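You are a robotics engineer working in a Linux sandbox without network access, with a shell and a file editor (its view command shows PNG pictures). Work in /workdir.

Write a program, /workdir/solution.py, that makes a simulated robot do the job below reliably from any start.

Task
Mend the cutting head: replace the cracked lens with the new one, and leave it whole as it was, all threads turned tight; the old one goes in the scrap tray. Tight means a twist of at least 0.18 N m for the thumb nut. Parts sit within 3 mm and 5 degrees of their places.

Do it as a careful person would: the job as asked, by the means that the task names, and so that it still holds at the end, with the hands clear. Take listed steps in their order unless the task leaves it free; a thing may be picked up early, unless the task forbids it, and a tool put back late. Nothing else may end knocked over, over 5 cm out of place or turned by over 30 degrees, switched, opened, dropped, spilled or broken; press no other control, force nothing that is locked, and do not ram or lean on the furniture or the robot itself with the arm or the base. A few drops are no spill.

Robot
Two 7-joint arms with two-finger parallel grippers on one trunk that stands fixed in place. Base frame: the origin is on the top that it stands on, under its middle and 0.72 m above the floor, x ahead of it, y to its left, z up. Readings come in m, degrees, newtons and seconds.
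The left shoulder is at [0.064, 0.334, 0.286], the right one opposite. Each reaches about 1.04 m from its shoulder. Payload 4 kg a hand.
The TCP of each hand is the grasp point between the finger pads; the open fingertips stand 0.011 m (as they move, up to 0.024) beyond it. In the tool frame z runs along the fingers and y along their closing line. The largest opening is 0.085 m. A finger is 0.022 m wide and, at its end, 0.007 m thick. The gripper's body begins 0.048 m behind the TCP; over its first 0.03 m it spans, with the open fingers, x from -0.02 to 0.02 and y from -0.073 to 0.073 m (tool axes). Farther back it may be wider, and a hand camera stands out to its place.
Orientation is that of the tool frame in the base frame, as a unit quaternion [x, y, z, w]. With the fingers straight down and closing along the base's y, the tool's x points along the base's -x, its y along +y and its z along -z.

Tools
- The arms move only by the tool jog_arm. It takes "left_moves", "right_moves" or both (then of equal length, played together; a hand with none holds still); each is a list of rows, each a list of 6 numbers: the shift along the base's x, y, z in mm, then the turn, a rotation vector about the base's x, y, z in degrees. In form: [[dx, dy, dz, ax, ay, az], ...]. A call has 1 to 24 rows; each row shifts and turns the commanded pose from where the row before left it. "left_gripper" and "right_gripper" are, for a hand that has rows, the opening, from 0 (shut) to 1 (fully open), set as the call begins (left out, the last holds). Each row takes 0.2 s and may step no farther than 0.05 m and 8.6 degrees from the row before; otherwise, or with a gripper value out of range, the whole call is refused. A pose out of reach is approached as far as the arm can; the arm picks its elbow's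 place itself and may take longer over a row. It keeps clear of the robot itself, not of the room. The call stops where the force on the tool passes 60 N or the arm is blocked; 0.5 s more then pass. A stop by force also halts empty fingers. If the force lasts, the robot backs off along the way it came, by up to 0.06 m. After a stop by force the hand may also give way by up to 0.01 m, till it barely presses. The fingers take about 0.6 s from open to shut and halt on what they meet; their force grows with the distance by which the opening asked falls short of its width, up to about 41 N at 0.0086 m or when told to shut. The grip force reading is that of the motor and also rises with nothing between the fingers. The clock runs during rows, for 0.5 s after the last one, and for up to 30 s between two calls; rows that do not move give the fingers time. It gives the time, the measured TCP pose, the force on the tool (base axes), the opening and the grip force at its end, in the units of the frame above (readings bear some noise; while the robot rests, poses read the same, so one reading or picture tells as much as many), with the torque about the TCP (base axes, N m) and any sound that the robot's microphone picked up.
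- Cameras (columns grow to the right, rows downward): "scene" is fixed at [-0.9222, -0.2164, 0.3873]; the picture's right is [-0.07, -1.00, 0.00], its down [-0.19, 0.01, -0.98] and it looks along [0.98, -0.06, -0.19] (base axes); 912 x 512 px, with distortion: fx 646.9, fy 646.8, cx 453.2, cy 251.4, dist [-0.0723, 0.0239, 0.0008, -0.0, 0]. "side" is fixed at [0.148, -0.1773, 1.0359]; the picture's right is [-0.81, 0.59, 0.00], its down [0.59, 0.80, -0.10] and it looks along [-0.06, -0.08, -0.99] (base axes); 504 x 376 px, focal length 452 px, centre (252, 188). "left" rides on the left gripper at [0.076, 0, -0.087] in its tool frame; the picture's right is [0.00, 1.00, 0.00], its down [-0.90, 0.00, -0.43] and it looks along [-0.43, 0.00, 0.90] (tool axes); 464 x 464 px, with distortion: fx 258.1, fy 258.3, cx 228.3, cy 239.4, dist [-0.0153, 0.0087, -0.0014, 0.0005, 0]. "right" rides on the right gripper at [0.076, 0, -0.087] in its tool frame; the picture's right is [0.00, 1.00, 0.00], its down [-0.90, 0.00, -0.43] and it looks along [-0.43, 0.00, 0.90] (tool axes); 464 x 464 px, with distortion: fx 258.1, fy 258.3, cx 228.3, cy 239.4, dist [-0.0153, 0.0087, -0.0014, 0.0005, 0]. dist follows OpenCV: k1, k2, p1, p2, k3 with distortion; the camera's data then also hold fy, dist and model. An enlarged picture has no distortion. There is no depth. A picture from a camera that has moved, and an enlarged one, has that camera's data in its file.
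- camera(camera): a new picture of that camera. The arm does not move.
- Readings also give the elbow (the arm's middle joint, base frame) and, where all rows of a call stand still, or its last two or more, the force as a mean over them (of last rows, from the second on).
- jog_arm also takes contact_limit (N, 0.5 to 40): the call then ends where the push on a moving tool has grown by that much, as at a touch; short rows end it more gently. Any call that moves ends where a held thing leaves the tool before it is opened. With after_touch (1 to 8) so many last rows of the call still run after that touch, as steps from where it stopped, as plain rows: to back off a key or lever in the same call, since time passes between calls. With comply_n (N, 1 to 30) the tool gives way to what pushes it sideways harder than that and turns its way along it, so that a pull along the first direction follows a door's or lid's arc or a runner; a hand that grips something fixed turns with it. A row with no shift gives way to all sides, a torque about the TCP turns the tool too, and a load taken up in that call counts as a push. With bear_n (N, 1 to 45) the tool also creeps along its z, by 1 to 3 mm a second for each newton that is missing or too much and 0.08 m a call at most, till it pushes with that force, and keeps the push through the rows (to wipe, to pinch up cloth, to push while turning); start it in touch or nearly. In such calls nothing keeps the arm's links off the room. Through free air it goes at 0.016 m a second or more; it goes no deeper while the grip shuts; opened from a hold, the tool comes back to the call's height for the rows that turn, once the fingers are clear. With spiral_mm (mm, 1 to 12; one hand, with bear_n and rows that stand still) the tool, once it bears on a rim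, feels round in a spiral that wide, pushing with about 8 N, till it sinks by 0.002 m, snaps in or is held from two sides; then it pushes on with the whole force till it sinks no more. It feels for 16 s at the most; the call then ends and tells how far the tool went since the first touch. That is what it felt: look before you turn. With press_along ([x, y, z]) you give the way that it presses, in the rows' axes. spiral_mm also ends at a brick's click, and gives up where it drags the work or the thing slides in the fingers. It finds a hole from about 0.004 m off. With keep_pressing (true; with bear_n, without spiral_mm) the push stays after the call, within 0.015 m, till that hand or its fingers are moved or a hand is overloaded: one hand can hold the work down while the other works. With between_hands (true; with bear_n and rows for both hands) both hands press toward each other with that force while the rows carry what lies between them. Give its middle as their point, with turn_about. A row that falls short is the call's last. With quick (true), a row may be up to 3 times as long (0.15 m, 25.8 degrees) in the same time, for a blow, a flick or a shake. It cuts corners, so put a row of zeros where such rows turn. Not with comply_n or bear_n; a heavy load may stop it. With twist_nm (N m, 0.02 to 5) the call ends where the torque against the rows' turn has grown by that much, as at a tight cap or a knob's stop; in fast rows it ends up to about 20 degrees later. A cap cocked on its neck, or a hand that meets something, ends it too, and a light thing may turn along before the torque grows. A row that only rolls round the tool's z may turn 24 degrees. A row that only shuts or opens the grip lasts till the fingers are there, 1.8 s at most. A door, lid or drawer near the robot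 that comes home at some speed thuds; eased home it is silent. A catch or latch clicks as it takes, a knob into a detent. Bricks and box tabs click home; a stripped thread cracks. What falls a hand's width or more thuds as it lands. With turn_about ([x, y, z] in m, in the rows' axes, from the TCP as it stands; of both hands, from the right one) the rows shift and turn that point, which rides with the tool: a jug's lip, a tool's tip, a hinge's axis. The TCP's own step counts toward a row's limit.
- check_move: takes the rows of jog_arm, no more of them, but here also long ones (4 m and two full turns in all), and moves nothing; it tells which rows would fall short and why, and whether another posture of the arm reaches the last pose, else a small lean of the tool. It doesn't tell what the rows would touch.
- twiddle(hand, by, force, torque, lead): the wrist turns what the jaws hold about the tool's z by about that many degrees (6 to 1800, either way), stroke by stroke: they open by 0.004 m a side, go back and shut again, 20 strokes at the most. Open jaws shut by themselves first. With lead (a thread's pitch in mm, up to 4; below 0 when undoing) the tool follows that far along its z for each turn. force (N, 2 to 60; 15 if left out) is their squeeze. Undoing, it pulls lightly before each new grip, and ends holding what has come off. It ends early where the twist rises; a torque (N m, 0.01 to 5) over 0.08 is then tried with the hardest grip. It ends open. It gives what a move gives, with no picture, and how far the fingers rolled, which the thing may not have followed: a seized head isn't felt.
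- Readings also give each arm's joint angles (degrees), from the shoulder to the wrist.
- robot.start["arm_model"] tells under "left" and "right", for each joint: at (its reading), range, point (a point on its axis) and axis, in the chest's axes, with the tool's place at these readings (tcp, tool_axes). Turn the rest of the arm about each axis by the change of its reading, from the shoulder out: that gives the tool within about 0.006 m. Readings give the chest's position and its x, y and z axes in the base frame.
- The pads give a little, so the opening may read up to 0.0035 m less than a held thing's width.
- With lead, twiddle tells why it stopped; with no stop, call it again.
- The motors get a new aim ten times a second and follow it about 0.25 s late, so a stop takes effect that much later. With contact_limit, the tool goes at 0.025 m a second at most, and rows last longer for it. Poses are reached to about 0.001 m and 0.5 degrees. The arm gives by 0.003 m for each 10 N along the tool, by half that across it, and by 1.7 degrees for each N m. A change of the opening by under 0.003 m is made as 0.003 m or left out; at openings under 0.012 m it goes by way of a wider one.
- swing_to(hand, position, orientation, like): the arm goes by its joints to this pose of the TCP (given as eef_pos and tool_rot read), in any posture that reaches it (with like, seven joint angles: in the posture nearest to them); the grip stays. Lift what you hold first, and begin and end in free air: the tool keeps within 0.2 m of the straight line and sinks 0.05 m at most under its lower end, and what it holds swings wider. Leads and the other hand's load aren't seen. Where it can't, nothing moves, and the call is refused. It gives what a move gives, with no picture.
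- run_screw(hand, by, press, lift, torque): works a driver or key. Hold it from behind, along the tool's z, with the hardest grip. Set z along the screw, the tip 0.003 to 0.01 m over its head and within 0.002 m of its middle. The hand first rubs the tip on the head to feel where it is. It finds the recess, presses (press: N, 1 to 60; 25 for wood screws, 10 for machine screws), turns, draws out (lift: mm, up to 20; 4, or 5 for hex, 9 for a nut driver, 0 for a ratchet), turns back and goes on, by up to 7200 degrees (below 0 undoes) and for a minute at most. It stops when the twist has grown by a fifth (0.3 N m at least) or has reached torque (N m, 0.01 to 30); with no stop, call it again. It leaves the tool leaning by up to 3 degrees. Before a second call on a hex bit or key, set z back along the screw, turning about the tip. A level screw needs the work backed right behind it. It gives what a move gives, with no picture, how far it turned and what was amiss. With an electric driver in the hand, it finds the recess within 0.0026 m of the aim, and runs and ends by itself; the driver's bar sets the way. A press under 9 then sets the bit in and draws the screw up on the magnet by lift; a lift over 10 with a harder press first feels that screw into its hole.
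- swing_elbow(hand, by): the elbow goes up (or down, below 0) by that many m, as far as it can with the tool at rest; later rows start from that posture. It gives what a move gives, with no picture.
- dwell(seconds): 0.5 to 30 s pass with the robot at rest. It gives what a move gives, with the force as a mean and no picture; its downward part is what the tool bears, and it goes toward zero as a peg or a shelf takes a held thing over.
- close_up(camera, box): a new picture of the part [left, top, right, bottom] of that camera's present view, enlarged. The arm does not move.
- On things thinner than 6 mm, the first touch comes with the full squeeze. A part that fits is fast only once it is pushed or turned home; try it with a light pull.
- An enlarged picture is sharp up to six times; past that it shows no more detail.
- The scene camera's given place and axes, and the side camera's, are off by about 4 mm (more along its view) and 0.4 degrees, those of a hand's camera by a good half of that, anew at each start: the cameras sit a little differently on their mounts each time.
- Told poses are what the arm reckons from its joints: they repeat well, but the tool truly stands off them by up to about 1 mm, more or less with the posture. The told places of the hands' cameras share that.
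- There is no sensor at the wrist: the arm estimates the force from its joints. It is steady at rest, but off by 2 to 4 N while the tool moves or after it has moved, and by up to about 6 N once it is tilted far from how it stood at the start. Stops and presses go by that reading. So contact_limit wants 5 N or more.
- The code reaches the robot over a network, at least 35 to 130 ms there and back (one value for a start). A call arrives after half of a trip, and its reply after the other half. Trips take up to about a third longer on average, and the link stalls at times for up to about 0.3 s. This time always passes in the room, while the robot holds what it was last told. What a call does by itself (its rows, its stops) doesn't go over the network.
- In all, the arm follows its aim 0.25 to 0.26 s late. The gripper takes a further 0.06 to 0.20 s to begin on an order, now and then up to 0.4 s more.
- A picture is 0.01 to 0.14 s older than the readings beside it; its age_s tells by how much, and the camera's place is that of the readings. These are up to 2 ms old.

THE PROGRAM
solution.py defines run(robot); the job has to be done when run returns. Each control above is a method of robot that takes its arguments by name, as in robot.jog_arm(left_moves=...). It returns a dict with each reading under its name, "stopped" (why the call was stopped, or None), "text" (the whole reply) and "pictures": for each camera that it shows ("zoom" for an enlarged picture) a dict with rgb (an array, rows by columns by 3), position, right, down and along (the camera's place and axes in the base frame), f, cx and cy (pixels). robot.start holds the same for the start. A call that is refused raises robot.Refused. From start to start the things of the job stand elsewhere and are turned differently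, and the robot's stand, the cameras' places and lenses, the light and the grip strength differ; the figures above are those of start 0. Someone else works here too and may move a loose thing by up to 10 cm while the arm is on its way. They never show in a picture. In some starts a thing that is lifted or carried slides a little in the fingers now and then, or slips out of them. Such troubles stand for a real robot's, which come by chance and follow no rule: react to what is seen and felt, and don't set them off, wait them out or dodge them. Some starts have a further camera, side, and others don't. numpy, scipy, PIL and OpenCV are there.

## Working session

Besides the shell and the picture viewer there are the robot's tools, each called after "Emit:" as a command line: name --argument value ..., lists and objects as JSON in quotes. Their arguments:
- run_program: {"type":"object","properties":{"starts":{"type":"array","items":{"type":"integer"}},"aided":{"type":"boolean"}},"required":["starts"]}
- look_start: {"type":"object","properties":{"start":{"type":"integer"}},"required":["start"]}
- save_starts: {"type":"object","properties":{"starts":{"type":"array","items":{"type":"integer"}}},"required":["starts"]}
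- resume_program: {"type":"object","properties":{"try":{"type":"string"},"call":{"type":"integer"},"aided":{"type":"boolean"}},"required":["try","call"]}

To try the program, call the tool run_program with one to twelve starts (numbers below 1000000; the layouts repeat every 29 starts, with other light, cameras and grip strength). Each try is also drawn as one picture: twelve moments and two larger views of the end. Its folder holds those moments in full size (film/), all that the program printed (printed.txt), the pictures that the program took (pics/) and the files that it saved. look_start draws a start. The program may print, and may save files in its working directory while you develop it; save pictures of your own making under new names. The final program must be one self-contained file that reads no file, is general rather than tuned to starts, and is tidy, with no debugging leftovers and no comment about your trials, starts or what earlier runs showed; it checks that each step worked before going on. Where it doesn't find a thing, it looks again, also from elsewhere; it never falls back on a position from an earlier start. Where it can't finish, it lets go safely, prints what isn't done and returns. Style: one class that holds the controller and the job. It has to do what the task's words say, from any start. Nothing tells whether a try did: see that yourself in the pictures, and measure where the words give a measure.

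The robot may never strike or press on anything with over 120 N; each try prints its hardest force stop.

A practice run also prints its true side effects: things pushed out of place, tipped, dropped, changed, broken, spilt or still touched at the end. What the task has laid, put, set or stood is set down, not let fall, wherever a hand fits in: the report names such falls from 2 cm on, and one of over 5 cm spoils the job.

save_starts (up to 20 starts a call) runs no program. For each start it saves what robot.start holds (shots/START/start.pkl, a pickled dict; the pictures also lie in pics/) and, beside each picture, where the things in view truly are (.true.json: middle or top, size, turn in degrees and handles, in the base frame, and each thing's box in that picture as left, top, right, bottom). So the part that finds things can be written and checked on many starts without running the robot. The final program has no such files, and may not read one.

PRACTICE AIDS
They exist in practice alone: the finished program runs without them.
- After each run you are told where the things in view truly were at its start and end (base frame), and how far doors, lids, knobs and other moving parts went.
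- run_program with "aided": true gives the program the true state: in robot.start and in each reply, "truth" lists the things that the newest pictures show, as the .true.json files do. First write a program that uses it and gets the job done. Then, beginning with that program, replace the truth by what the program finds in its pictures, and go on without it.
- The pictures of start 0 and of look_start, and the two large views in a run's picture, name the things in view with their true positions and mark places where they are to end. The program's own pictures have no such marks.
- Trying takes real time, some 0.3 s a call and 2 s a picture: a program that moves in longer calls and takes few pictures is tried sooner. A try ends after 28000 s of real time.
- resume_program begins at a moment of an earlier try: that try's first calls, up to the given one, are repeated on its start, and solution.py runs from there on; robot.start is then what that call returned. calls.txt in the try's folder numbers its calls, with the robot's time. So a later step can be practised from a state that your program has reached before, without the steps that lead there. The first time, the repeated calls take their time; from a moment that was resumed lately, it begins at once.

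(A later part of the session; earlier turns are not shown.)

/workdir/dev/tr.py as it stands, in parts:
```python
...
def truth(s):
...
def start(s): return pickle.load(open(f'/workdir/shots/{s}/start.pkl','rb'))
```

View /workdir/dev/a.png

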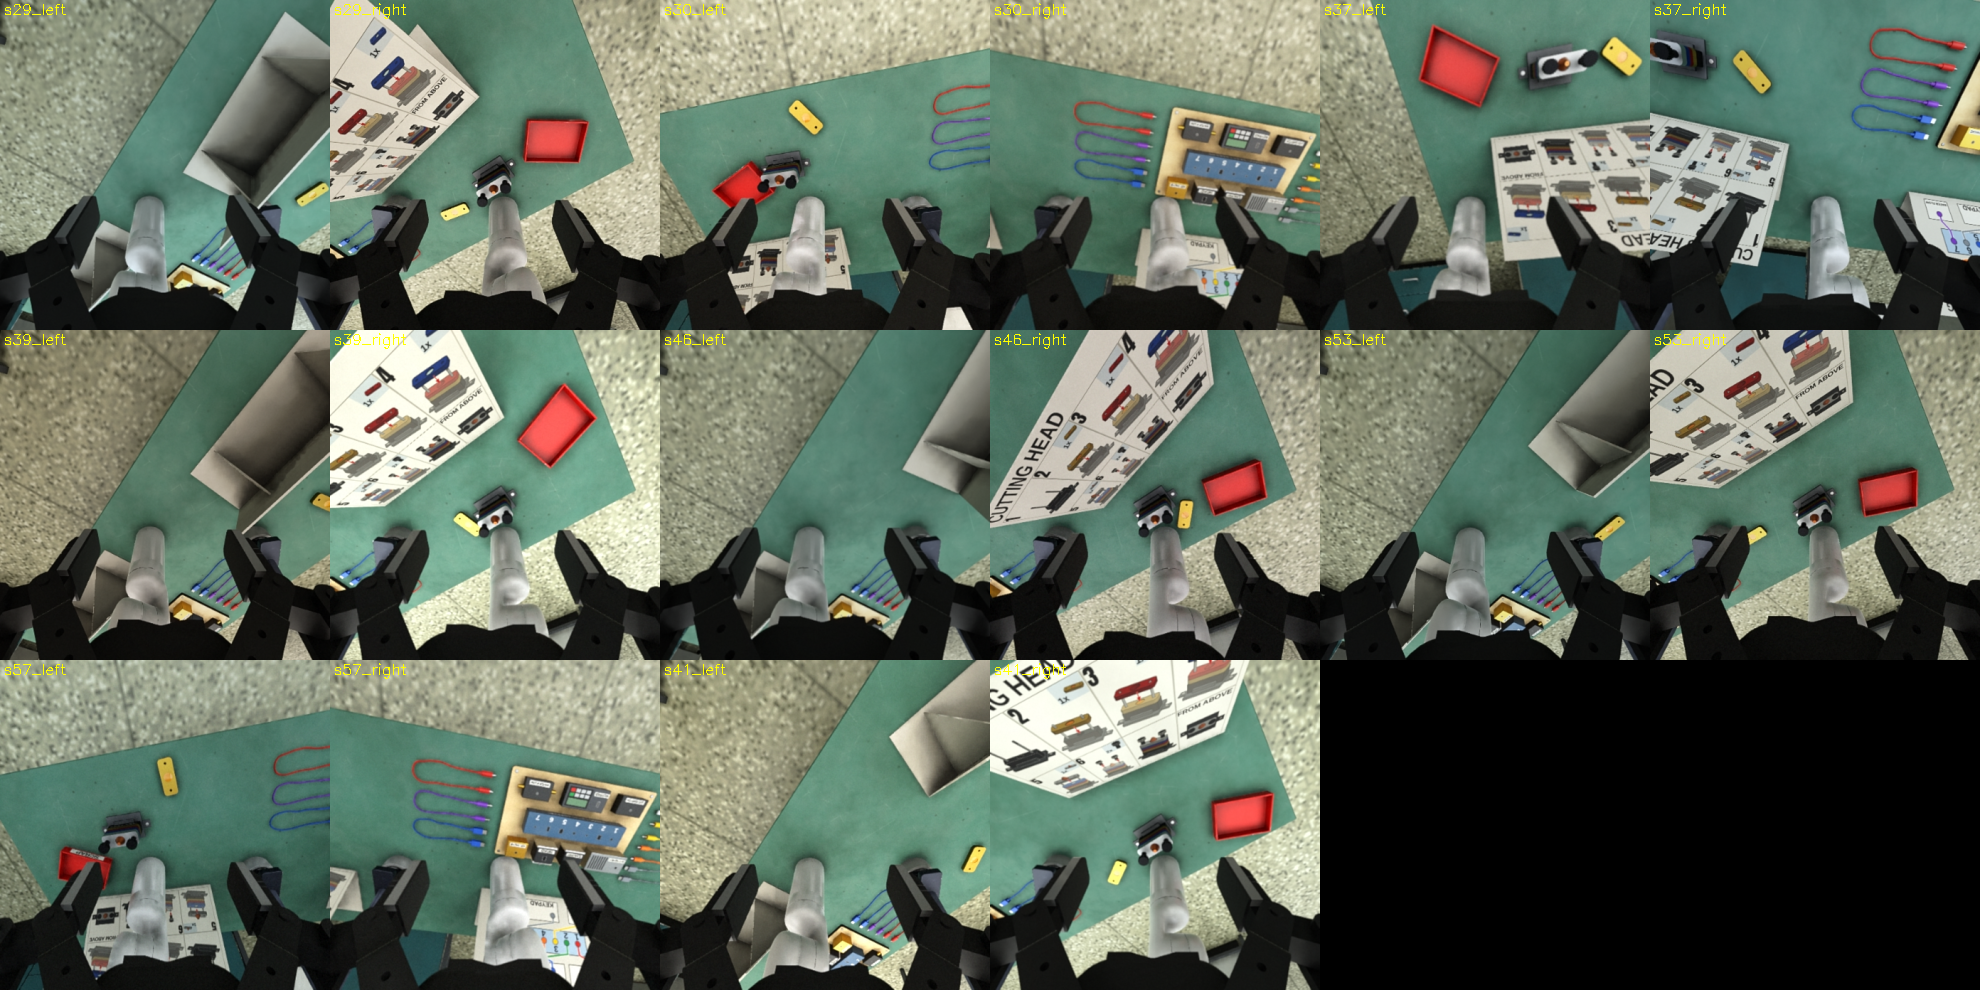

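```bash
cd /workdir; ls; ls dev runs; cat dev/vis.py; cat dev/kin.py; cat dev/base.py; cat dev/tr.py; cat solution.py
```

```text
dev
pics
runs
shots
solution.py
start0
dev:
a.png
base.py
kin.py
lg.sh
m0.png
m12.png
m18.png
m24.png
m6.png
mont.py
t.py
t1.py
tr.py
vis.py

runs:
003_start3
004_start0
005_start0
006_start0
007_start0
008_start11
008_start14
008_start27
009_start9
010_start29
010_start30
010_start32
010_start33
010_start37
010_start39
010_start40
010_start41
010_start46
010_start49
010_start53
010_start57
import numpy as np, cv2, json, glob
from scipy.optimize import least_squares
from scipy.ndimage import gaussian_filter1d
from scipy.spatial.transform import Rotation
def load(f):
    p=json.load(open(f[:-4]+'.json')); p={k:(np.array(v) if isinstance(v,list) else v) for k,v in p.items()}
    p['rgb']=cv2.imread(f)[:,:,::-1].copy(); return p
def frame(at=(0,0,0),yaw=0.,pitch=0.,roll=0.):
    T=np.eye(4); T[:3,:3]=Rotation.from_euler('ZYX',[yaw,pitch,roll],degrees=True).as_matrix(); T[:3,3]=at; return T
def carry(T,P): return np.asarray(P)@T[:3,:3].T+T[:3,3]
def project(pic,P):
    d=np.asarray(P)-pic['position']; z=np.maximum(d@pic['along'],1e-3)
    x,y=d@pic['right']/z,d@pic['down']/z
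    k1,k2,p1,p2,k3=pic.get('dist',np.zeros(5)); r=np.minimum(x*x+y*y,2.5)
    g=1+r*(k1+r*(k2+r*k3))
    x,y=x*g+2*p1*x*y+p2*(r+2*x*x),y*g+p1*(r+2*y*y)+2*p2*x*y
    return np.stack([pic['cx']+pic['f']*x,pic['cy']+pic.get('fy',pic['f'])*y],-1)
def sample(img,uv):
    uv=np.asarray(uv,np.float32)
    return cv2.remap(img,uv[...,0],uv[...,1],cv2.INTER_LINEAR,borderMode=cv2.BORDER_REPLICATE)
def plate_outline(th,cr=0.008,hr=0.0034,L=0.046,W=0.018,holes=True):
    P=[];N=[]
    for sx,sy,a0 in((1,1,0),(-1,1,90),(-1,-1,180),(1,-1,270)):
        for a in np.radians(a0+np.array([10,33,57,80])):
            n=[np.cos(a),np.sin(a)]; P.append([sx*(L-cr)+cr*n[0],sy*(W-cr)+cr*n[1]]); N.append(n)
    for s in(1,-1):
        for x in np.linspace(-0.036,0.036,22): P.append([x,s*W]); N.append([0,s])
        for y in np.linspace(-0.009,0.009,8): P.append([s*L,y]); N.append([s,0])
        if holes:
          for a in np.radians(np.arange(0,360,18)):
            n=np.array([np.cos(a),np.sin(a)]); P.append([s*0.034,0]+hr*n); N.append(-n)
    P=np.c_[P,np.full(len(P),th)]; N=np.array(N)
    return P,np.c_[-N[:,1],N[:,0],np.zeros(len(N))]
def edges(pic,P,T,reach):
    uv=project(pic,P); t=project(pic,P+1e-4*T)-uv; t/=np.linalg.norm(t,axis=1)[:,None]+1e-12
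    n=np.c_[-t[:,1],t[:,0]]
    scale=pic['f']/((P-pic['position'])@pic['along']).mean()
    half=max(4.,reach*scale); s=np.arange(-half,half+.01,.5)
    at=uv[:,None]+s[None,:,None]*n[:,None]
    img=pic['rgb'].astype(np.float32)
    prof=sum(sample(img,at+k*t[:,None]) for k in(-1,0,1))/3
    g=np.linalg.norm(gaussian_filter1d(prof,1.6,axis=1,order=1,mode='nearest'),axis=2)*2
    pk=(g[:,1:-1]>=g[:,:-2])&(g[:,1:-1]>g[:,2:])&(g[:,1:-1]>np.maximum(9,0.45*g.max(1))[:,None])
    i=pk.argmax(1)+1; r=np.arange(len(P)); a,b,c=g[r,i-1],g[r,i],g[r,i+1]
    off=s[i]+.25*(a-c)/np.minimum(a-2*b+c,-1e-6)
    return uv+off[:,None]*n,n,pk.any(1),scale
def fit(pics,model,x0,sigma,reaches=(0.004,0.002,0.001,0.001)):
    x0=np.array(x0,float); sigma=np.array(sigma,float); z=np.zeros(len(x0))
    for reach in reaches:
        E=[edges(p,*model(x0+z*sigma,p),reach) for p in pics]
        def miss(z):
            return [((project(p,model(x0+z*sigma,p)[0])-e)*n).sum(1)[ok]/sc for p,(e,n,ok,sc) in zip(pics,E)]
        z=least_squares(lambda z:np.r_[np.concatenate(miss(z))/(reach/5),z*.3],z,loss='cauchy',diff_step=None,max_nfev=15).x
    m=np.concatenate(miss(z))
    return x0+z*sigma,(np.abs(m)<0.0003).sum()/sum(len(e[0]) for e in E),np.median(np.abs(m)),E
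def draw(pic,P,E=None):
    im=pic['rgb'][:,:,::-1].copy()
    for u in project(pic,P): cv2.circle(im,tuple((u*16).astype(int)),16,(0,255,255),-1,cv2.LINE_AA,4)
    if E is not None:
        for u in E[0][E[2]]: cv2.circle(im,tuple((u*16).astype(int)),12,(255,0,255),-1,cv2.LINE_AA,4)
    return im
from scipy.optimize import least_squares
def fk(model,chest,q):
    R=np.eye(3); t=np.zeros(3); pts=[]
    for a,p,ax,qi in zip(model['at'],model['point'],model['axis'],q):
        p=np.array(p); pts.append(R@p+t+chest)
        Ri=Rot.from_rotvec(np.array(ax)*np.radians(qi-a)).as_matrix()
        t=t+R@(p-Ri@p); R=R@Ri
    return R@np.array(model['tcp'])+t+chest, R@np.array(model['tool_axes']).T, np.array(pts)
import numpy as np, time
from scipy.spatial.transform import Rotation as Rot
def down(yaw):
    c,s=np.cos(np.radians(yaw)),np.sin(np.radians(yaw))
    return np.array([[c,s,0],[s,-c,0],[0,0,-1.]])
class B:
    def __init__(s,robot,hand):
        s.robot=robot; s.hand=hand; s.r=dict(robot.start)
    def pos(s): return np.array(s.r[s.hand+'_eef_pos'])
    def rot(s): return Rot.from_quat(s.r[s.hand+'_tool_rot']).as_matrix()
    def show(s,tag,full=False):
        r=s.r;h=s.hand; R=s.rot()
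        print(tag,'t',r['clock'],'p',r[h+'_eef_pos'],'yaw %.2f'%np.degrees(np.arctan2(R[1,0],R[0,0])),'tilt',np.degrees(R[:2,2]).round(2),'F',r[h+'_force'],'T',r[h+'_ft_torque'],'w',r[h+'_width'],r[h+'_gripper_force'],'q',r[h+'_joint angles'],'stop',r['stopped'])
        if full: print(r['text'])
        else:
            ex=[l for l in r['text'].split('\n') if not l.startswith(("left_","right_","chest","clock","left joints","right joints"))]
            if ex: print('    ',ex)
    def rows(s,p,R,step=0.03,ang=8,n=None):
        d=np.array(p)-s.pos(); w=Rot.from_matrix(R@s.rot().T).as_rotvec(degrees=True)
        n=n or max(1,int(np.ceil(max(np.linalg.norm(d)/step,np.linalg.norm(w)/ang))))
        return [list(map(float,np.r_[d*1000/n,w/n]))]*n
    def jog(s,rows,grip=None,**k):
        k[s.hand+'_moves']=rows
        if grip is not None: k[s.hand+'_gripper']=grip/0.085
        r=s.robot.jog_arm(**k); s.r.update(r); return r
    def go(s,p,R=None,grip=None,step=0.03,**k):
        R=s.rot() if R is None else R
        rows=s.rows(p,R,step)
        for i in range(0,len(rows),24):
            r=s.jog(rows[i:i+24],grip,**k)
            if r['stopped']: break
        s.show('go %s'%np.round(p,4)); return r
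    def check(s,p,R):
        return s.robot.check_move(**{s.hand+'_moves':s.rows(p,R,n=1)})
    def call(s,name,full=False,**k):
        r=getattr(s.robot,name)(**k); s.r.update(r); s.show(name+str(k),full); return r
    def pic(s,cam=None):
        r=s.robot.camera(camera=cam or s.hand)
        return r
    def truth(s,r,names=('nut','lens','plate','cell','block')):
        for t in r.get('truth',[]):
            if any(n in t['name'] for n in names): print('      T',t['name'],t['centre'],t['yaw'],t['tilt'])
import pickle,json,glob,numpy as np
def truth(s):
    T={}
    for f in sorted(glob.glob(f'/workdir/shots/{s}/pics/*.true.json')):
        cam=f.split('_')[-1].split('.')[0]
        for t in json.load(open(f))['things']:
            key=(t['name'],tuple(t.get('centre',t.get('top'))))
            e=T.setdefault(key,dict(t,cams={}))
            if 'box' in t: e['cams'][cam]=t['box']
    return list(T.values())
def start(s): return pickle.load(open(f'/workdir/shots/{s}/start.pkl','rb'))
import numpy as np, time
from scipy.spatial.transform import Rotation as Rot
def down(yaw):
    c,s=np.cos(np.radians(yaw)),np.sin(np.radians(yaw))
    return np.array([[c,s,0],[s,-c,0],[0,0,-1.]])
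class B:
    def __init__(s,robot,hand):
        s.robot=robot; s.hand=hand; s.r=dict(robot.start)
    def pos(s): return np.array(s.r[s.hand+'_eef_pos'])
    def rot(s): return Rot.from_quat(s.r[s.hand+'_tool_rot']).as_matrix()
    def show(s,tag,full=False):
        r=s.r;h=s.hand; R=s.rot()
        print(tag,'t',r['clock'],'p',r[h+'_eef_pos'],'yaw %.2f'%np.degrees(np.arctan2(R[1,0],R[0,0])),'tilt',np.degrees(R[:2,2]).round(2),'F',r[h+'_force'],'T',r[h+'_ft_torque'],'w',r[h+'_width'],r[h+'_gripper_force'],'q',r[h+'_joint angles'],'stop',r['stopped'])
        if full: print(r['text'])
        else:
            ex=[l for l in r['text'].split('\n') if not l.startswith(("left_","right_","chest","clock","left joints","right joints"))]
            if ex: print('    ',ex)
    def rows(s,p,R,step=0.03,ang=8,n=None):
        d=np.array(p)-s.pos(); w=Rot.from_matrix(R@s.rot().T).as_rotvec(degrees=True)
        n=n or max(1,int(np.ceil(max(np.linalg.norm(d)/step,np.linalg.norm(w)/ang))))
        return [list(map(float,np.r_[d*1000/n,w/n]))]*n
    def jog(s,rows,grip=None,**k):
        k[s.hand+'_moves']=rows
        if grip is not None: k[s.hand+'_gripper']=grip/0.085
        r=s.robot.jog_arm(**k); s.r.update(r); return r
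    def go(s,p,R=None,grip=None,step=0.03,**k):
        R=s.rot() if R is None else R
        rows=s.rows(p,R,step)
        for i in range(0,len(rows),24):
            r=s.jog(rows[i:i+24],grip,**k)
            if r['stopped']: break
        s.show('go %s'%np.round(p,4)); return r
    def check(s,p,R):
        return s.robot.check_move(**{s.hand+'_moves':s.rows(p,R,n=1)})
    def call(s,name,full=False,**k):
        r=getattr(s.robot,name)(**k); s.r.update(r); s.show(name+str(k),full); return r
    def pic(s,cam=None):
        r=s.robot.camera(camera=cam or s.hand)
        return r
    def truth(s,r,names=('nut','lens','plate','cell','block')):
        for t in r.get('truth',[]):
            if any(n in t['name'] for n in names): print('      T',t['name'],t['centre'],t['yaw'],t['tilt'])
from scipy.optimize import least_squares
def fk(model,chest,q):
    R=np.eye(3); t=np.zeros(3); pts=[]
    for a,p,ax,qi in zip(model['at'],model['point'],model['axis'],q):
        p=np.array(p); pts.append(R@p+t+chest)
        Ri=Rot.from_rotvec(np.array(ax)*np.radians(qi-a)).as_matrix()
        t=t+R@(p-Ri@p); R=R@Ri
    return R@np.array(model['tcp'])+t+chest, R@np.array(model['tool_axes']).T, np.array(pts)
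import sys
def run(robot):
    sys.stdout=open('log.txt','w',buffering=1)
    H={h:B(robot,h) for h in('left','right')}
    rows={}
    for h,b in H.items():
        sg=1 if h=='left' else -1
        p=b.pos(); S=np.array([0.06,0.33*sg]); r=np.linalg.norm(p[:2]-S)
        up=np.r_[S+(p[:2]-S)*min(1,0.59/r),max(p[2],0.335)]
        mid=p+[0,0,min(0.02,up[2]-p[2])]
        az=np.degrees(np.arctan2(*(p[:2]-S)[::-1])); j7=-sg*robot.start[h+'_joint angles'][6]
        yaw=180+360*round((az+j7-180)/360)
        g=np.array([0.34,0.24*sg,0.40])
        rows[h]=[[*(mid-p)*1000,0,0,0],[0]*6]+[[*(up-mid)*500,0,0,0]]*2+[[*(g-up)*1000/24,0,0,(-10*sg-yaw)/24]]*24
    for s in (slice(0,4),slice(4,28)):
        r=robot.jog_arm(**{h+'_moves':np.array(v[s],float).tolist() for h,v in rows.items()})
        for b in H.values(): b.r.update(r); b.show('go')
    for c in('left','right','scene'): robot.camera(camera=c)
```

View /workdir/start0/pics/000_side.png

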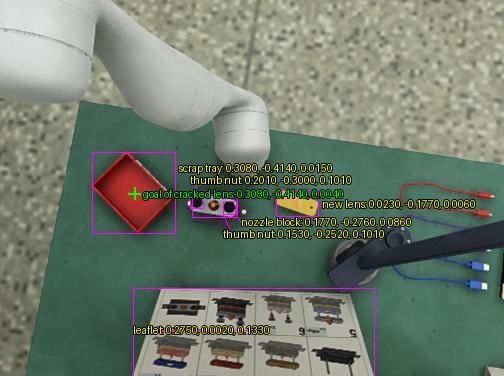

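View /workdir/start0/pics/000_scene.png

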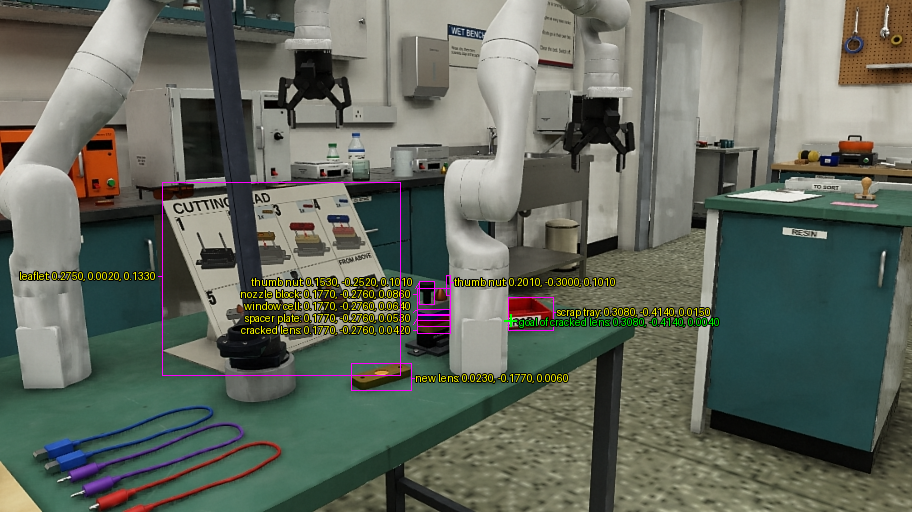

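```bash
cd /workdir; cat dev/t1.py dev/mont.py dev/lg.sh; ls runs/010_start29 runs/010_start29/pics; python3 -c "
import sys; sys.path.insert(0,'dev')
from tr import *
for s in range(29):
    T=truth(s)
    print(s,'; '.join('%s %s %s'%(t['name'][:14],[round(x,3) for x in t.get('centre',t.get('top'))[:2]],round(t.get('yaw',0))) for t in T if any(k in t['name'] for k in ('new','tray','leaflet','nozzle'))), 'side' in start(s)['pictures'])
print(set(t['name'] for s in range(29) for t in truth(s)))
"
```

```text
from vis import *
np.set_printoptions(precision=2,suppress=True,linewidth=200)
D='../runs/008_start14/pics/%03d_zoom.png'
for n,c,th in((79,(.2,-.14),.014),(99,(.311,-.2),.012),(124,(.25,-.09),.010)):
    p=load(D%n)
    def model(x,p):
        P,T=plate_outline(th,*x[4:8]); F=frame(x[:3],x[3],x[8],x[9]); return carry(F,P),T@F[:3,:3].T
    x,q,m,E=fit([p],model,[*c,0,-45,.008,.0034,.046,.018,0,0],[.005,.005,.005,5,.002,.001,.001,.001,3,3],(.005,.004,.002,.001,.001))
    print(n,x*[1e3,1e3,1e3,1,1e3,1e3,1e3,1e3,1,1],q,m*1e3)
for run in ('008_start14','008_start27'):
  fs=sorted(glob.glob(f'../runs/{run}/pics/*zoom.png'))
  Z=[l for l in open(f'../runs/{run}/log.txt') if l.startswith('zoom')]
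  for f,l in zip(fs,Z):
    c=np.array(l[6:-2].split(),float)
    if abs(c[0]-.177)<1e-4 and abs(c[1]+.276)<1e-4 and c[2] in(.084,.07,.058,.048):
        p=load(f); P,T=plate_outline(c[2],holes=False)
        def model(x,p):
            F=frame(x[:3],x[3]); return carry(F,P),T@F[:3,:3].T
        x,q,m,E=fit([p],model,[.1768,-.2758,0,-45],[.005,.005,.005,5],(.005,.004,.002,.001,.001))
        print(f[-25:],c[2],(x-[.1768,-.2758,0,-45])*[1e3,1e3,1e3,1],round(q,2),round(m*1e3,3))
import sys,cv2,numpy as np
# mont.py out cols h files...
out,cols,h=sys.argv[1],int(sys.argv[2]),int(sys.argv[3])
ims=[]
for f in sys.argv[4:]:
    im=cv2.imread(f); im=cv2.resize(im,(int(im.shape[1]*h/im.shape[0]),h),interpolation=cv2.INTER_AREA if h<im.shape[0] else cv2.INTER_CUBIC)
    cv2.putText(im,f.split('/')[-1][:-4],(3,14),0,0.5,(0,255,255),1); ims.append(im)
w=max(i.shape[1] for i in ims); rows=(len(ims)+cols-1)//cols
o=np.zeros((rows*h,cols*w,3),np.uint8)
for k,i in enumerate(ims): o[k//cols*h:k//cols*h+h,k%cols*w:k%cols*w+i.shape[1]]=i
cv2.imwrite(out,o)
sed -E "s/ T \[[^]]*\]//; s/stop None//; s/\{'hand': 'left', //; s/ q \[[^]]*\]//; s/  +/ /g" $1
runs/010_start29:
calls.txt
film
film.png
log.txt
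pics
printed.txt
solution.py

runs/010_start29/pics:
000_left.json
000_left.png
000_right.json
000_right.png
000_scene.json
000_scene.png
000_side.json
000_side.png
004_left.json
004_left.png
005_right.json
005_right.png
006_scene.json
006_scene.png
0 new lens [0.023, -0.177] 125; nozzle block [0.177, -0.276] -45; leaflet [0.275, 0.002] -38; scrap tray [0.308, -0.414] -81 True
1 new lens [0.344, 0.281] -144; nozzle block [0.22, 0.37] 90; scrap tray [0.172, 0.508] 115 True
2 new lens [0.092, -0.187] -124; nozzle block [0.177, -0.276] -45; leaflet [0.348, -0.026] -28; scrap tray [0.31, -0.364] -78 True
3 new lens [0.218, -0.094] -64; nozzle block [0.177, -0.276] -45; leaflet [0.447, -0.071] -48; scrap tray [0.32, -0.275] -56 True
4 new lens [0.204, -0.013] 124; nozzle block [0.22, 0.27] 90; scrap tray [0.206, 0.442] 123 True
5 new lens [0.297, 0.155] 37; nozzle block [0.22, 0.22] 90; scrap tray [0.264, 0.433] 107 True
6 new lens [0.114, -0.146] 104; nozzle block [0.177, -0.276] -45; leaflet [0.455, -0.17] -41; scrap tray [0.326, -0.474] -28 True
7 new lens [0.211, -0.135] 60; nozzle block [0.177, -0.276] -45; leaflet [0.398, 0.015] -44; scrap tray [0.218, -0.452] -55 True
8 new lens [0.413, -0.087] 49; nozzle block [0.42, 0.07] 90; leaflet [0.172, 0.025] 87; scrap tray [0.453, 0.276] 57 True
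9 new lens [0.272, -0.165] -143; nozzle block [0.22, 0.07] 90; scrap tray [0.21, 0.263] 101 True
10 new lens [0.1, -0.208] 58; nozzle block [0.177, -0.276] -45; leaflet [0.334, -0.039] -46; scrap tray [0.408, -0.381] -28 True
11 new lens [0.046, -0.147] -174; nozzle block [0.177, -0.276] -45; leaflet [0.385, -0.026] -39; scrap tray [0.361, -0.354] -75 True
12 new lens [0.017, -0.181] -14; nozzle block [0.177, -0.276] -45; leaflet [0.434, -0.159] -58; scrap tray [0.274, -0.501] -69 True
13 new lens [0.042, -0.184] 2; nozzle block [0.177, -0.276] -45; leaflet [0.422, -0.183] -60; scrap tray [0.292, -0.442] -34 True
14 new lens [0.087, -0.168] -4; nozzle block [0.177, -0.276] -45; leaflet [0.408, -0.027] -46; scrap tray [0.356, -0.445] -25 True
15 new lens [0.1, -0.173] 6; nozzle block [0.177, -0.276] -45; leaflet [0.385, -0.045] -52; scrap tray [0.351, -0.405] -57 True
16 new lens [0.305, -0.254] 173; nozzle block [0.177, -0.276] -45; leaflet [0.479, -0.104] -45; scrap tray [0.337, -0.44] -18 True
17 new lens [0.162, -0.37] -173; nozzle block [0.177, -0.276] -45; leaflet [0.37, -0.158] -32; scrap tray [0.269, -0.481] -57 True
18 new lens [0.258, -0.326] -134; nozzle block [0.177, -0.276] -45; leaflet [0.359, -0.055] -56; scrap tray [0.352, -0.437] -19 True
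19 new lens [0.236, -0.2] -46; nozzle block [0.177, -0.276] -45; scrap tray [0.305, -0.471] -56; leaflet [0.304, -0.004] -61 True
20 new lens [0.172, 0.205] -77; nozzle block [0.22, 0.32] 90; scrap tray [0.332, 0.526] 84 True
21 new lens [0.127, -0.109] 36; nozzle block [0.177, -0.276] -45; scrap tray [0.288, -0.456] -28; leaflet [0.335, 0.039] -61 True
22 new lens [0.061, -0.179] 99; nozzle block [0.177, -0.276] -45; leaflet [0.47, -0.122] -60; scrap tray [0.291, -0.432] -31 True
23 new lens [0.028, -0.138] 119; nozzle block [0.177, -0.276] -45; leaflet [0.412, -0.114] -66; scrap tray [0.251, -0.462] -21 True
24 new lens [0.03, -0.104] 134; nozzle block [0.177, -0.276] -45; leaflet [0.388, -0.096] -49; scrap tray [0.252, -0.472] -67 True
25 new lens [0.236, -0.164] -167; nozzle block [0.177, -0.276] -45; leaflet [0.429, -0.042] -31; scrap tray [0.211, -0.453] -59 True
26 new lens [0.15, -0.128] -54; nozzle block [0.177, -0.276] -45; leaflet [0.3, 0.003] -38; scrap tray [0.212, -0.446] -54 True
27 new lens [0.052, -0.16] 37; nozzle block [0.177, -0.276] -45; leaflet [0.491, -0.108] -28; scrap tray [0.271, -0.498] -54 True
28 new lens [0.339, 0.228] 4; nozzle block [0.22, 0.37] 90 True
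{'window cell', 'purple plug', 'thumb nut', 'blue plug', 'red plug', 'nozzle block', 'scrap', 'purple lead', 'new lens', 'spacer plate', 'cracked lens', 'scrap tray', 'leaflet', 'blue lead', 'red lead'}
```

```bash
cd /workdir; python3 -c "
import sys; sys.path.insert(0,'dev')
from tr import *
for s in range(29):
    for t in truth(s):
        if t['name']=='scrap': print(s,t)
print([t for t in truth(0) if 'tray' in t['name']])
st=start(0); print(st.keys()); print(st['arm_model']['left']); print({k:v for k,v in st['pictures']['left'].items() if k!='rgb'})
"; python3 dev/mont.py dev/a.png 4 400 runs/010_start29/pics/00[45]_*.png runs/010_start30/pics/00[45]_*.png runs/010_start37/pics/00[45]_*.png runs/010_start46/pics/00[45]_*.png; ls runs/010_start30/pics runs/010_start37/pics
```

```text
0 {'name': 'scrap', 'top': [0.308, -0.414, 0.004], 'size': [0.134, 0.094], 'yaw': -81.0, 'cams': {}}
1 {'name': 'scrap', 'top': [0.172, 0.508, 0.004], 'size': [0.134, 0.094], 'yaw': 115.0, 'cams': {}}
2 {'name': 'scrap', 'top': [0.31, -0.364, 0.004], 'size': [0.134, 0.094], 'yaw': -78.0, 'cams': {}}
3 {'name': 'scrap', 'top': [0.32, -0.275, 0.004], 'size': [0.134, 0.094], 'yaw': -56.0, 'cams': {}}
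4 {'name': 'scrap', 'top': [0.206, 0.442, 0.004], 'size': [0.134, 0.094], 'yaw': 123.0, 'cams': {}}
5 {'name': 'scrap', 'top': [0.264, 0.433, 0.004], 'size': [0.134, 0.094], 'yaw': 107.0, 'cams': {}}
6 {'name': 'scrap', 'top': [0.326, -0.474, 0.004], 'size': [0.134, 0.094], 'yaw': -28.0, 'cams': {}}
7 {'name': 'scrap', 'top': [0.218, -0.452, 0.004], 'size': [0.134, 0.094], 'yaw': -55.0, 'cams': {}}
8 {'name': 'scrap', 'top': [0.453, 0.276, 0.004], 'size': [0.134, 0.094], 'yaw': 57.0, 'cams': {}}
9 {'name': 'scrap', 'top': [0.21, 0.263, 0.004], 'size': [0.134, 0.094], 'yaw': 101.0, 'cams': {}}
10 {'name': 'scrap', 'top': [0.408, -0.381, 0.004], 'size': [0.134, 0.094], 'yaw': -28.0, 'cams': {}}
11 {'name': 'scrap', 'top': [0.361, -0.354, 0.004], 'size': [0.134, 0.094], 'yaw': -75.0, 'cams': {}}
12 {'name': 'scrap', 'top': [0.274, -0.501, 0.004], 'size': [0.134, 0.094], 'yaw': -69.0, 'cams': {}}
13 {'name': 'scrap', 'top': [0.292, -0.442, 0.004], 'size': [0.134, 0.094], 'yaw': -34.0, 'cams': {}}
14 {'name': 'scrap', 'top': [0.356, -0.445, 0.004], 'size': [0.134, 0.094], 'yaw': -25.0, 'cams': {}}
15 {'name': 'scrap', 'top': [0.351, -0.405, 0.004], 'size': [0.134, 0.094], 'yaw': -57.0, 'cams': {}}
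16 {'name': 'scrap', 'top': [0.337, -0.44, 0.004], 'size': [0.134, 0.094], 'yaw': -18.0, 'cams': {}}
17 {'name': 'scrap', 'top': [0.269, -0.481, 0.004], 'size': [0.134, 0.094], 'yaw': -57.0, 'cams': {}}
18 {'name': 'scrap', 'top': [0.352, -0.437, 0.004], 'size': [0.134, 0.094], 'yaw': -19.0, 'cams': {}}
19 {'name': 'scrap', 'top': [0.305, -0.471, 0.004], 'size': [0.134, 0.094], 'yaw': -56.0, 'cams': {}}
20 {'name': 'scrap', 'top': [0.332, 0.526, 0.004], 'size': [0.134, 0.094], 'yaw': 84.0, 'cams': {}}
21 {'name': 'scrap', 'top': [0.288, -0.456, 0.004], 'size': [0.134, 0.094], 'yaw': -28.0, 'cams': {}}
22 {'name': 'scrap', 'top': [0.291, -0.432, 0.004], 'size': [0.134, 0.094], 'yaw': -31.0, 'cams': {}}
23 {'name': 'scrap', 'top': [0.251, -0.462, 0.004], 'size': [0.134, 0.094], 'yaw': -21.0, 'cams': {}}
24 {'name': 'scrap', 'top': [0.252, -0.472, 0.004], 'size': [0.134, 0.094], 'yaw': -67.0, 'cams': {}}
25 {'name': 'scrap', 'top': [0.211, -0.453, 0.004], 'size': [0.134, 0.094], 'yaw': -59.0, 'cams': {}}
26 {'name': 'scrap', 'top': [0.212, -0.446, 0.004], 'size': [0.134, 0.094], 'yaw': -54.0, 'cams': {}}
27 {'name': 'scrap', 'top': [0.271, -0.498, 0.004], 'size': [0.134, 0.094], 'yaw': -54.0, 'cams': {}}
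28 {'name': 'scrap', 'top': [0.106, 0.533, 0.004], 'size': [0.134, 0.094], 'yaw': 62.0, 'cams': {}}
[{'name': 'scrap tray', 'centre': [0.308, -0.414, 0.015], 'size': [0.15, 0.11, 0.03], 'yaw': -81.0, 'tilt': 0, 'foot_top_z': [0.0, 0.03], 'box': [-13, 4, 47, 110], 'cams': {'left': [-13, 4, 47, 110], 'right': [330, 10, 471, 141], 'scene': [508, 297, 553, 330], 'side': [92, 152, 175, 233]}}]
dict_keys(['stopped', 'text', 'clock', 'left_eef_pos', 'left_tool_rot', 'left_force', 'left_ft_torque', 'left_width', 'left_gripper_force', 'left_joint angles', 'left_elbow', 'right_eef_pos', 'right_tool_rot', 'right_force', 'right_ft_torque', 'right_width', 'right_gripper_force', 'right_joint angles', 'right_elbow', 'chest position', 'chest axes', 'pictures', 'arm_model'])
{'at': [42.09, 33.26, -0.27, 45.89, 0.16, 100.81, 137.68], 'range': [[-175.0, 175.0], [-126.0, 126.0], [-175.0, 175.0], [2.0, 145.0], [-175.0, 175.0], [-117.0, 117.0], [-175.0, 175.0]], 'point': [[0.06, 0.33, -0.1283], [0.0636, 0.334, 0.0], [0.1535, 0.2614, 0.1759], [0.2349, 0.1793, 0.3519], [0.382, 0.0369, 0.3911], [0.4589, -0.0333, 0.4111], [0.4588, -0.0335, 0.2436]], 'axis': [[0.0, 0.0, -1.0], [0.6703, 0.7421, 0.0], [0.4071, -0.3677, 0.8361], [0.6732, 0.7395, -0.0026], [0.7266, -0.6608, 0.1882], [0.6728, 0.7398, 0.0001], [0.0006, -0.0004, -1.0]], 'slides': [False, False, False, False, False, False, False], 'tcp': [0.4589, -0.0335, 0.1016], 'tool_axes': [[-1.0, -0.0005, -0.0006], [-0.0005, 1.0, -0.0004], [0.0006, -0.0004, -1.0]]}
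{'position': array([ 0.3843, -0.0339,  0.4745]), 'right': array([-1.2e-03,  1.0e+00,  4.0e-04]), 'down': array([0.9019, 0.001 , 0.4318]), 'along': array([ 4.318e-01,  9.000e-04, -9.019e-01]), 'f': 258.1, 'cx': 228.3, 'cy': 239.4, 'fy': 258.3, 'dist': array([-0.0153,  0.0087, -0.0014,  0.0005,  0.    ]), 'model': 'radial', 'age_s': 0.086}
runs/010_start30/pics:
000_left.json
000_left.png
000_right.json
000_right.png
000_scene.json
000_scene.png
000_side.json
000_side.png
004_left.json
004_left.png
005_right.json
005_right.png
006_scene.json
006_scene.png

runs/010_start37/pics:
000_left.json
000_left.png
000_right.json
000_right.png
000_scene.json
000_scene.png
000_side.json
000_side.png
004_left.json
004_left.png
005_right.json
005_right.png
006_scene.json
006_scene.png
```

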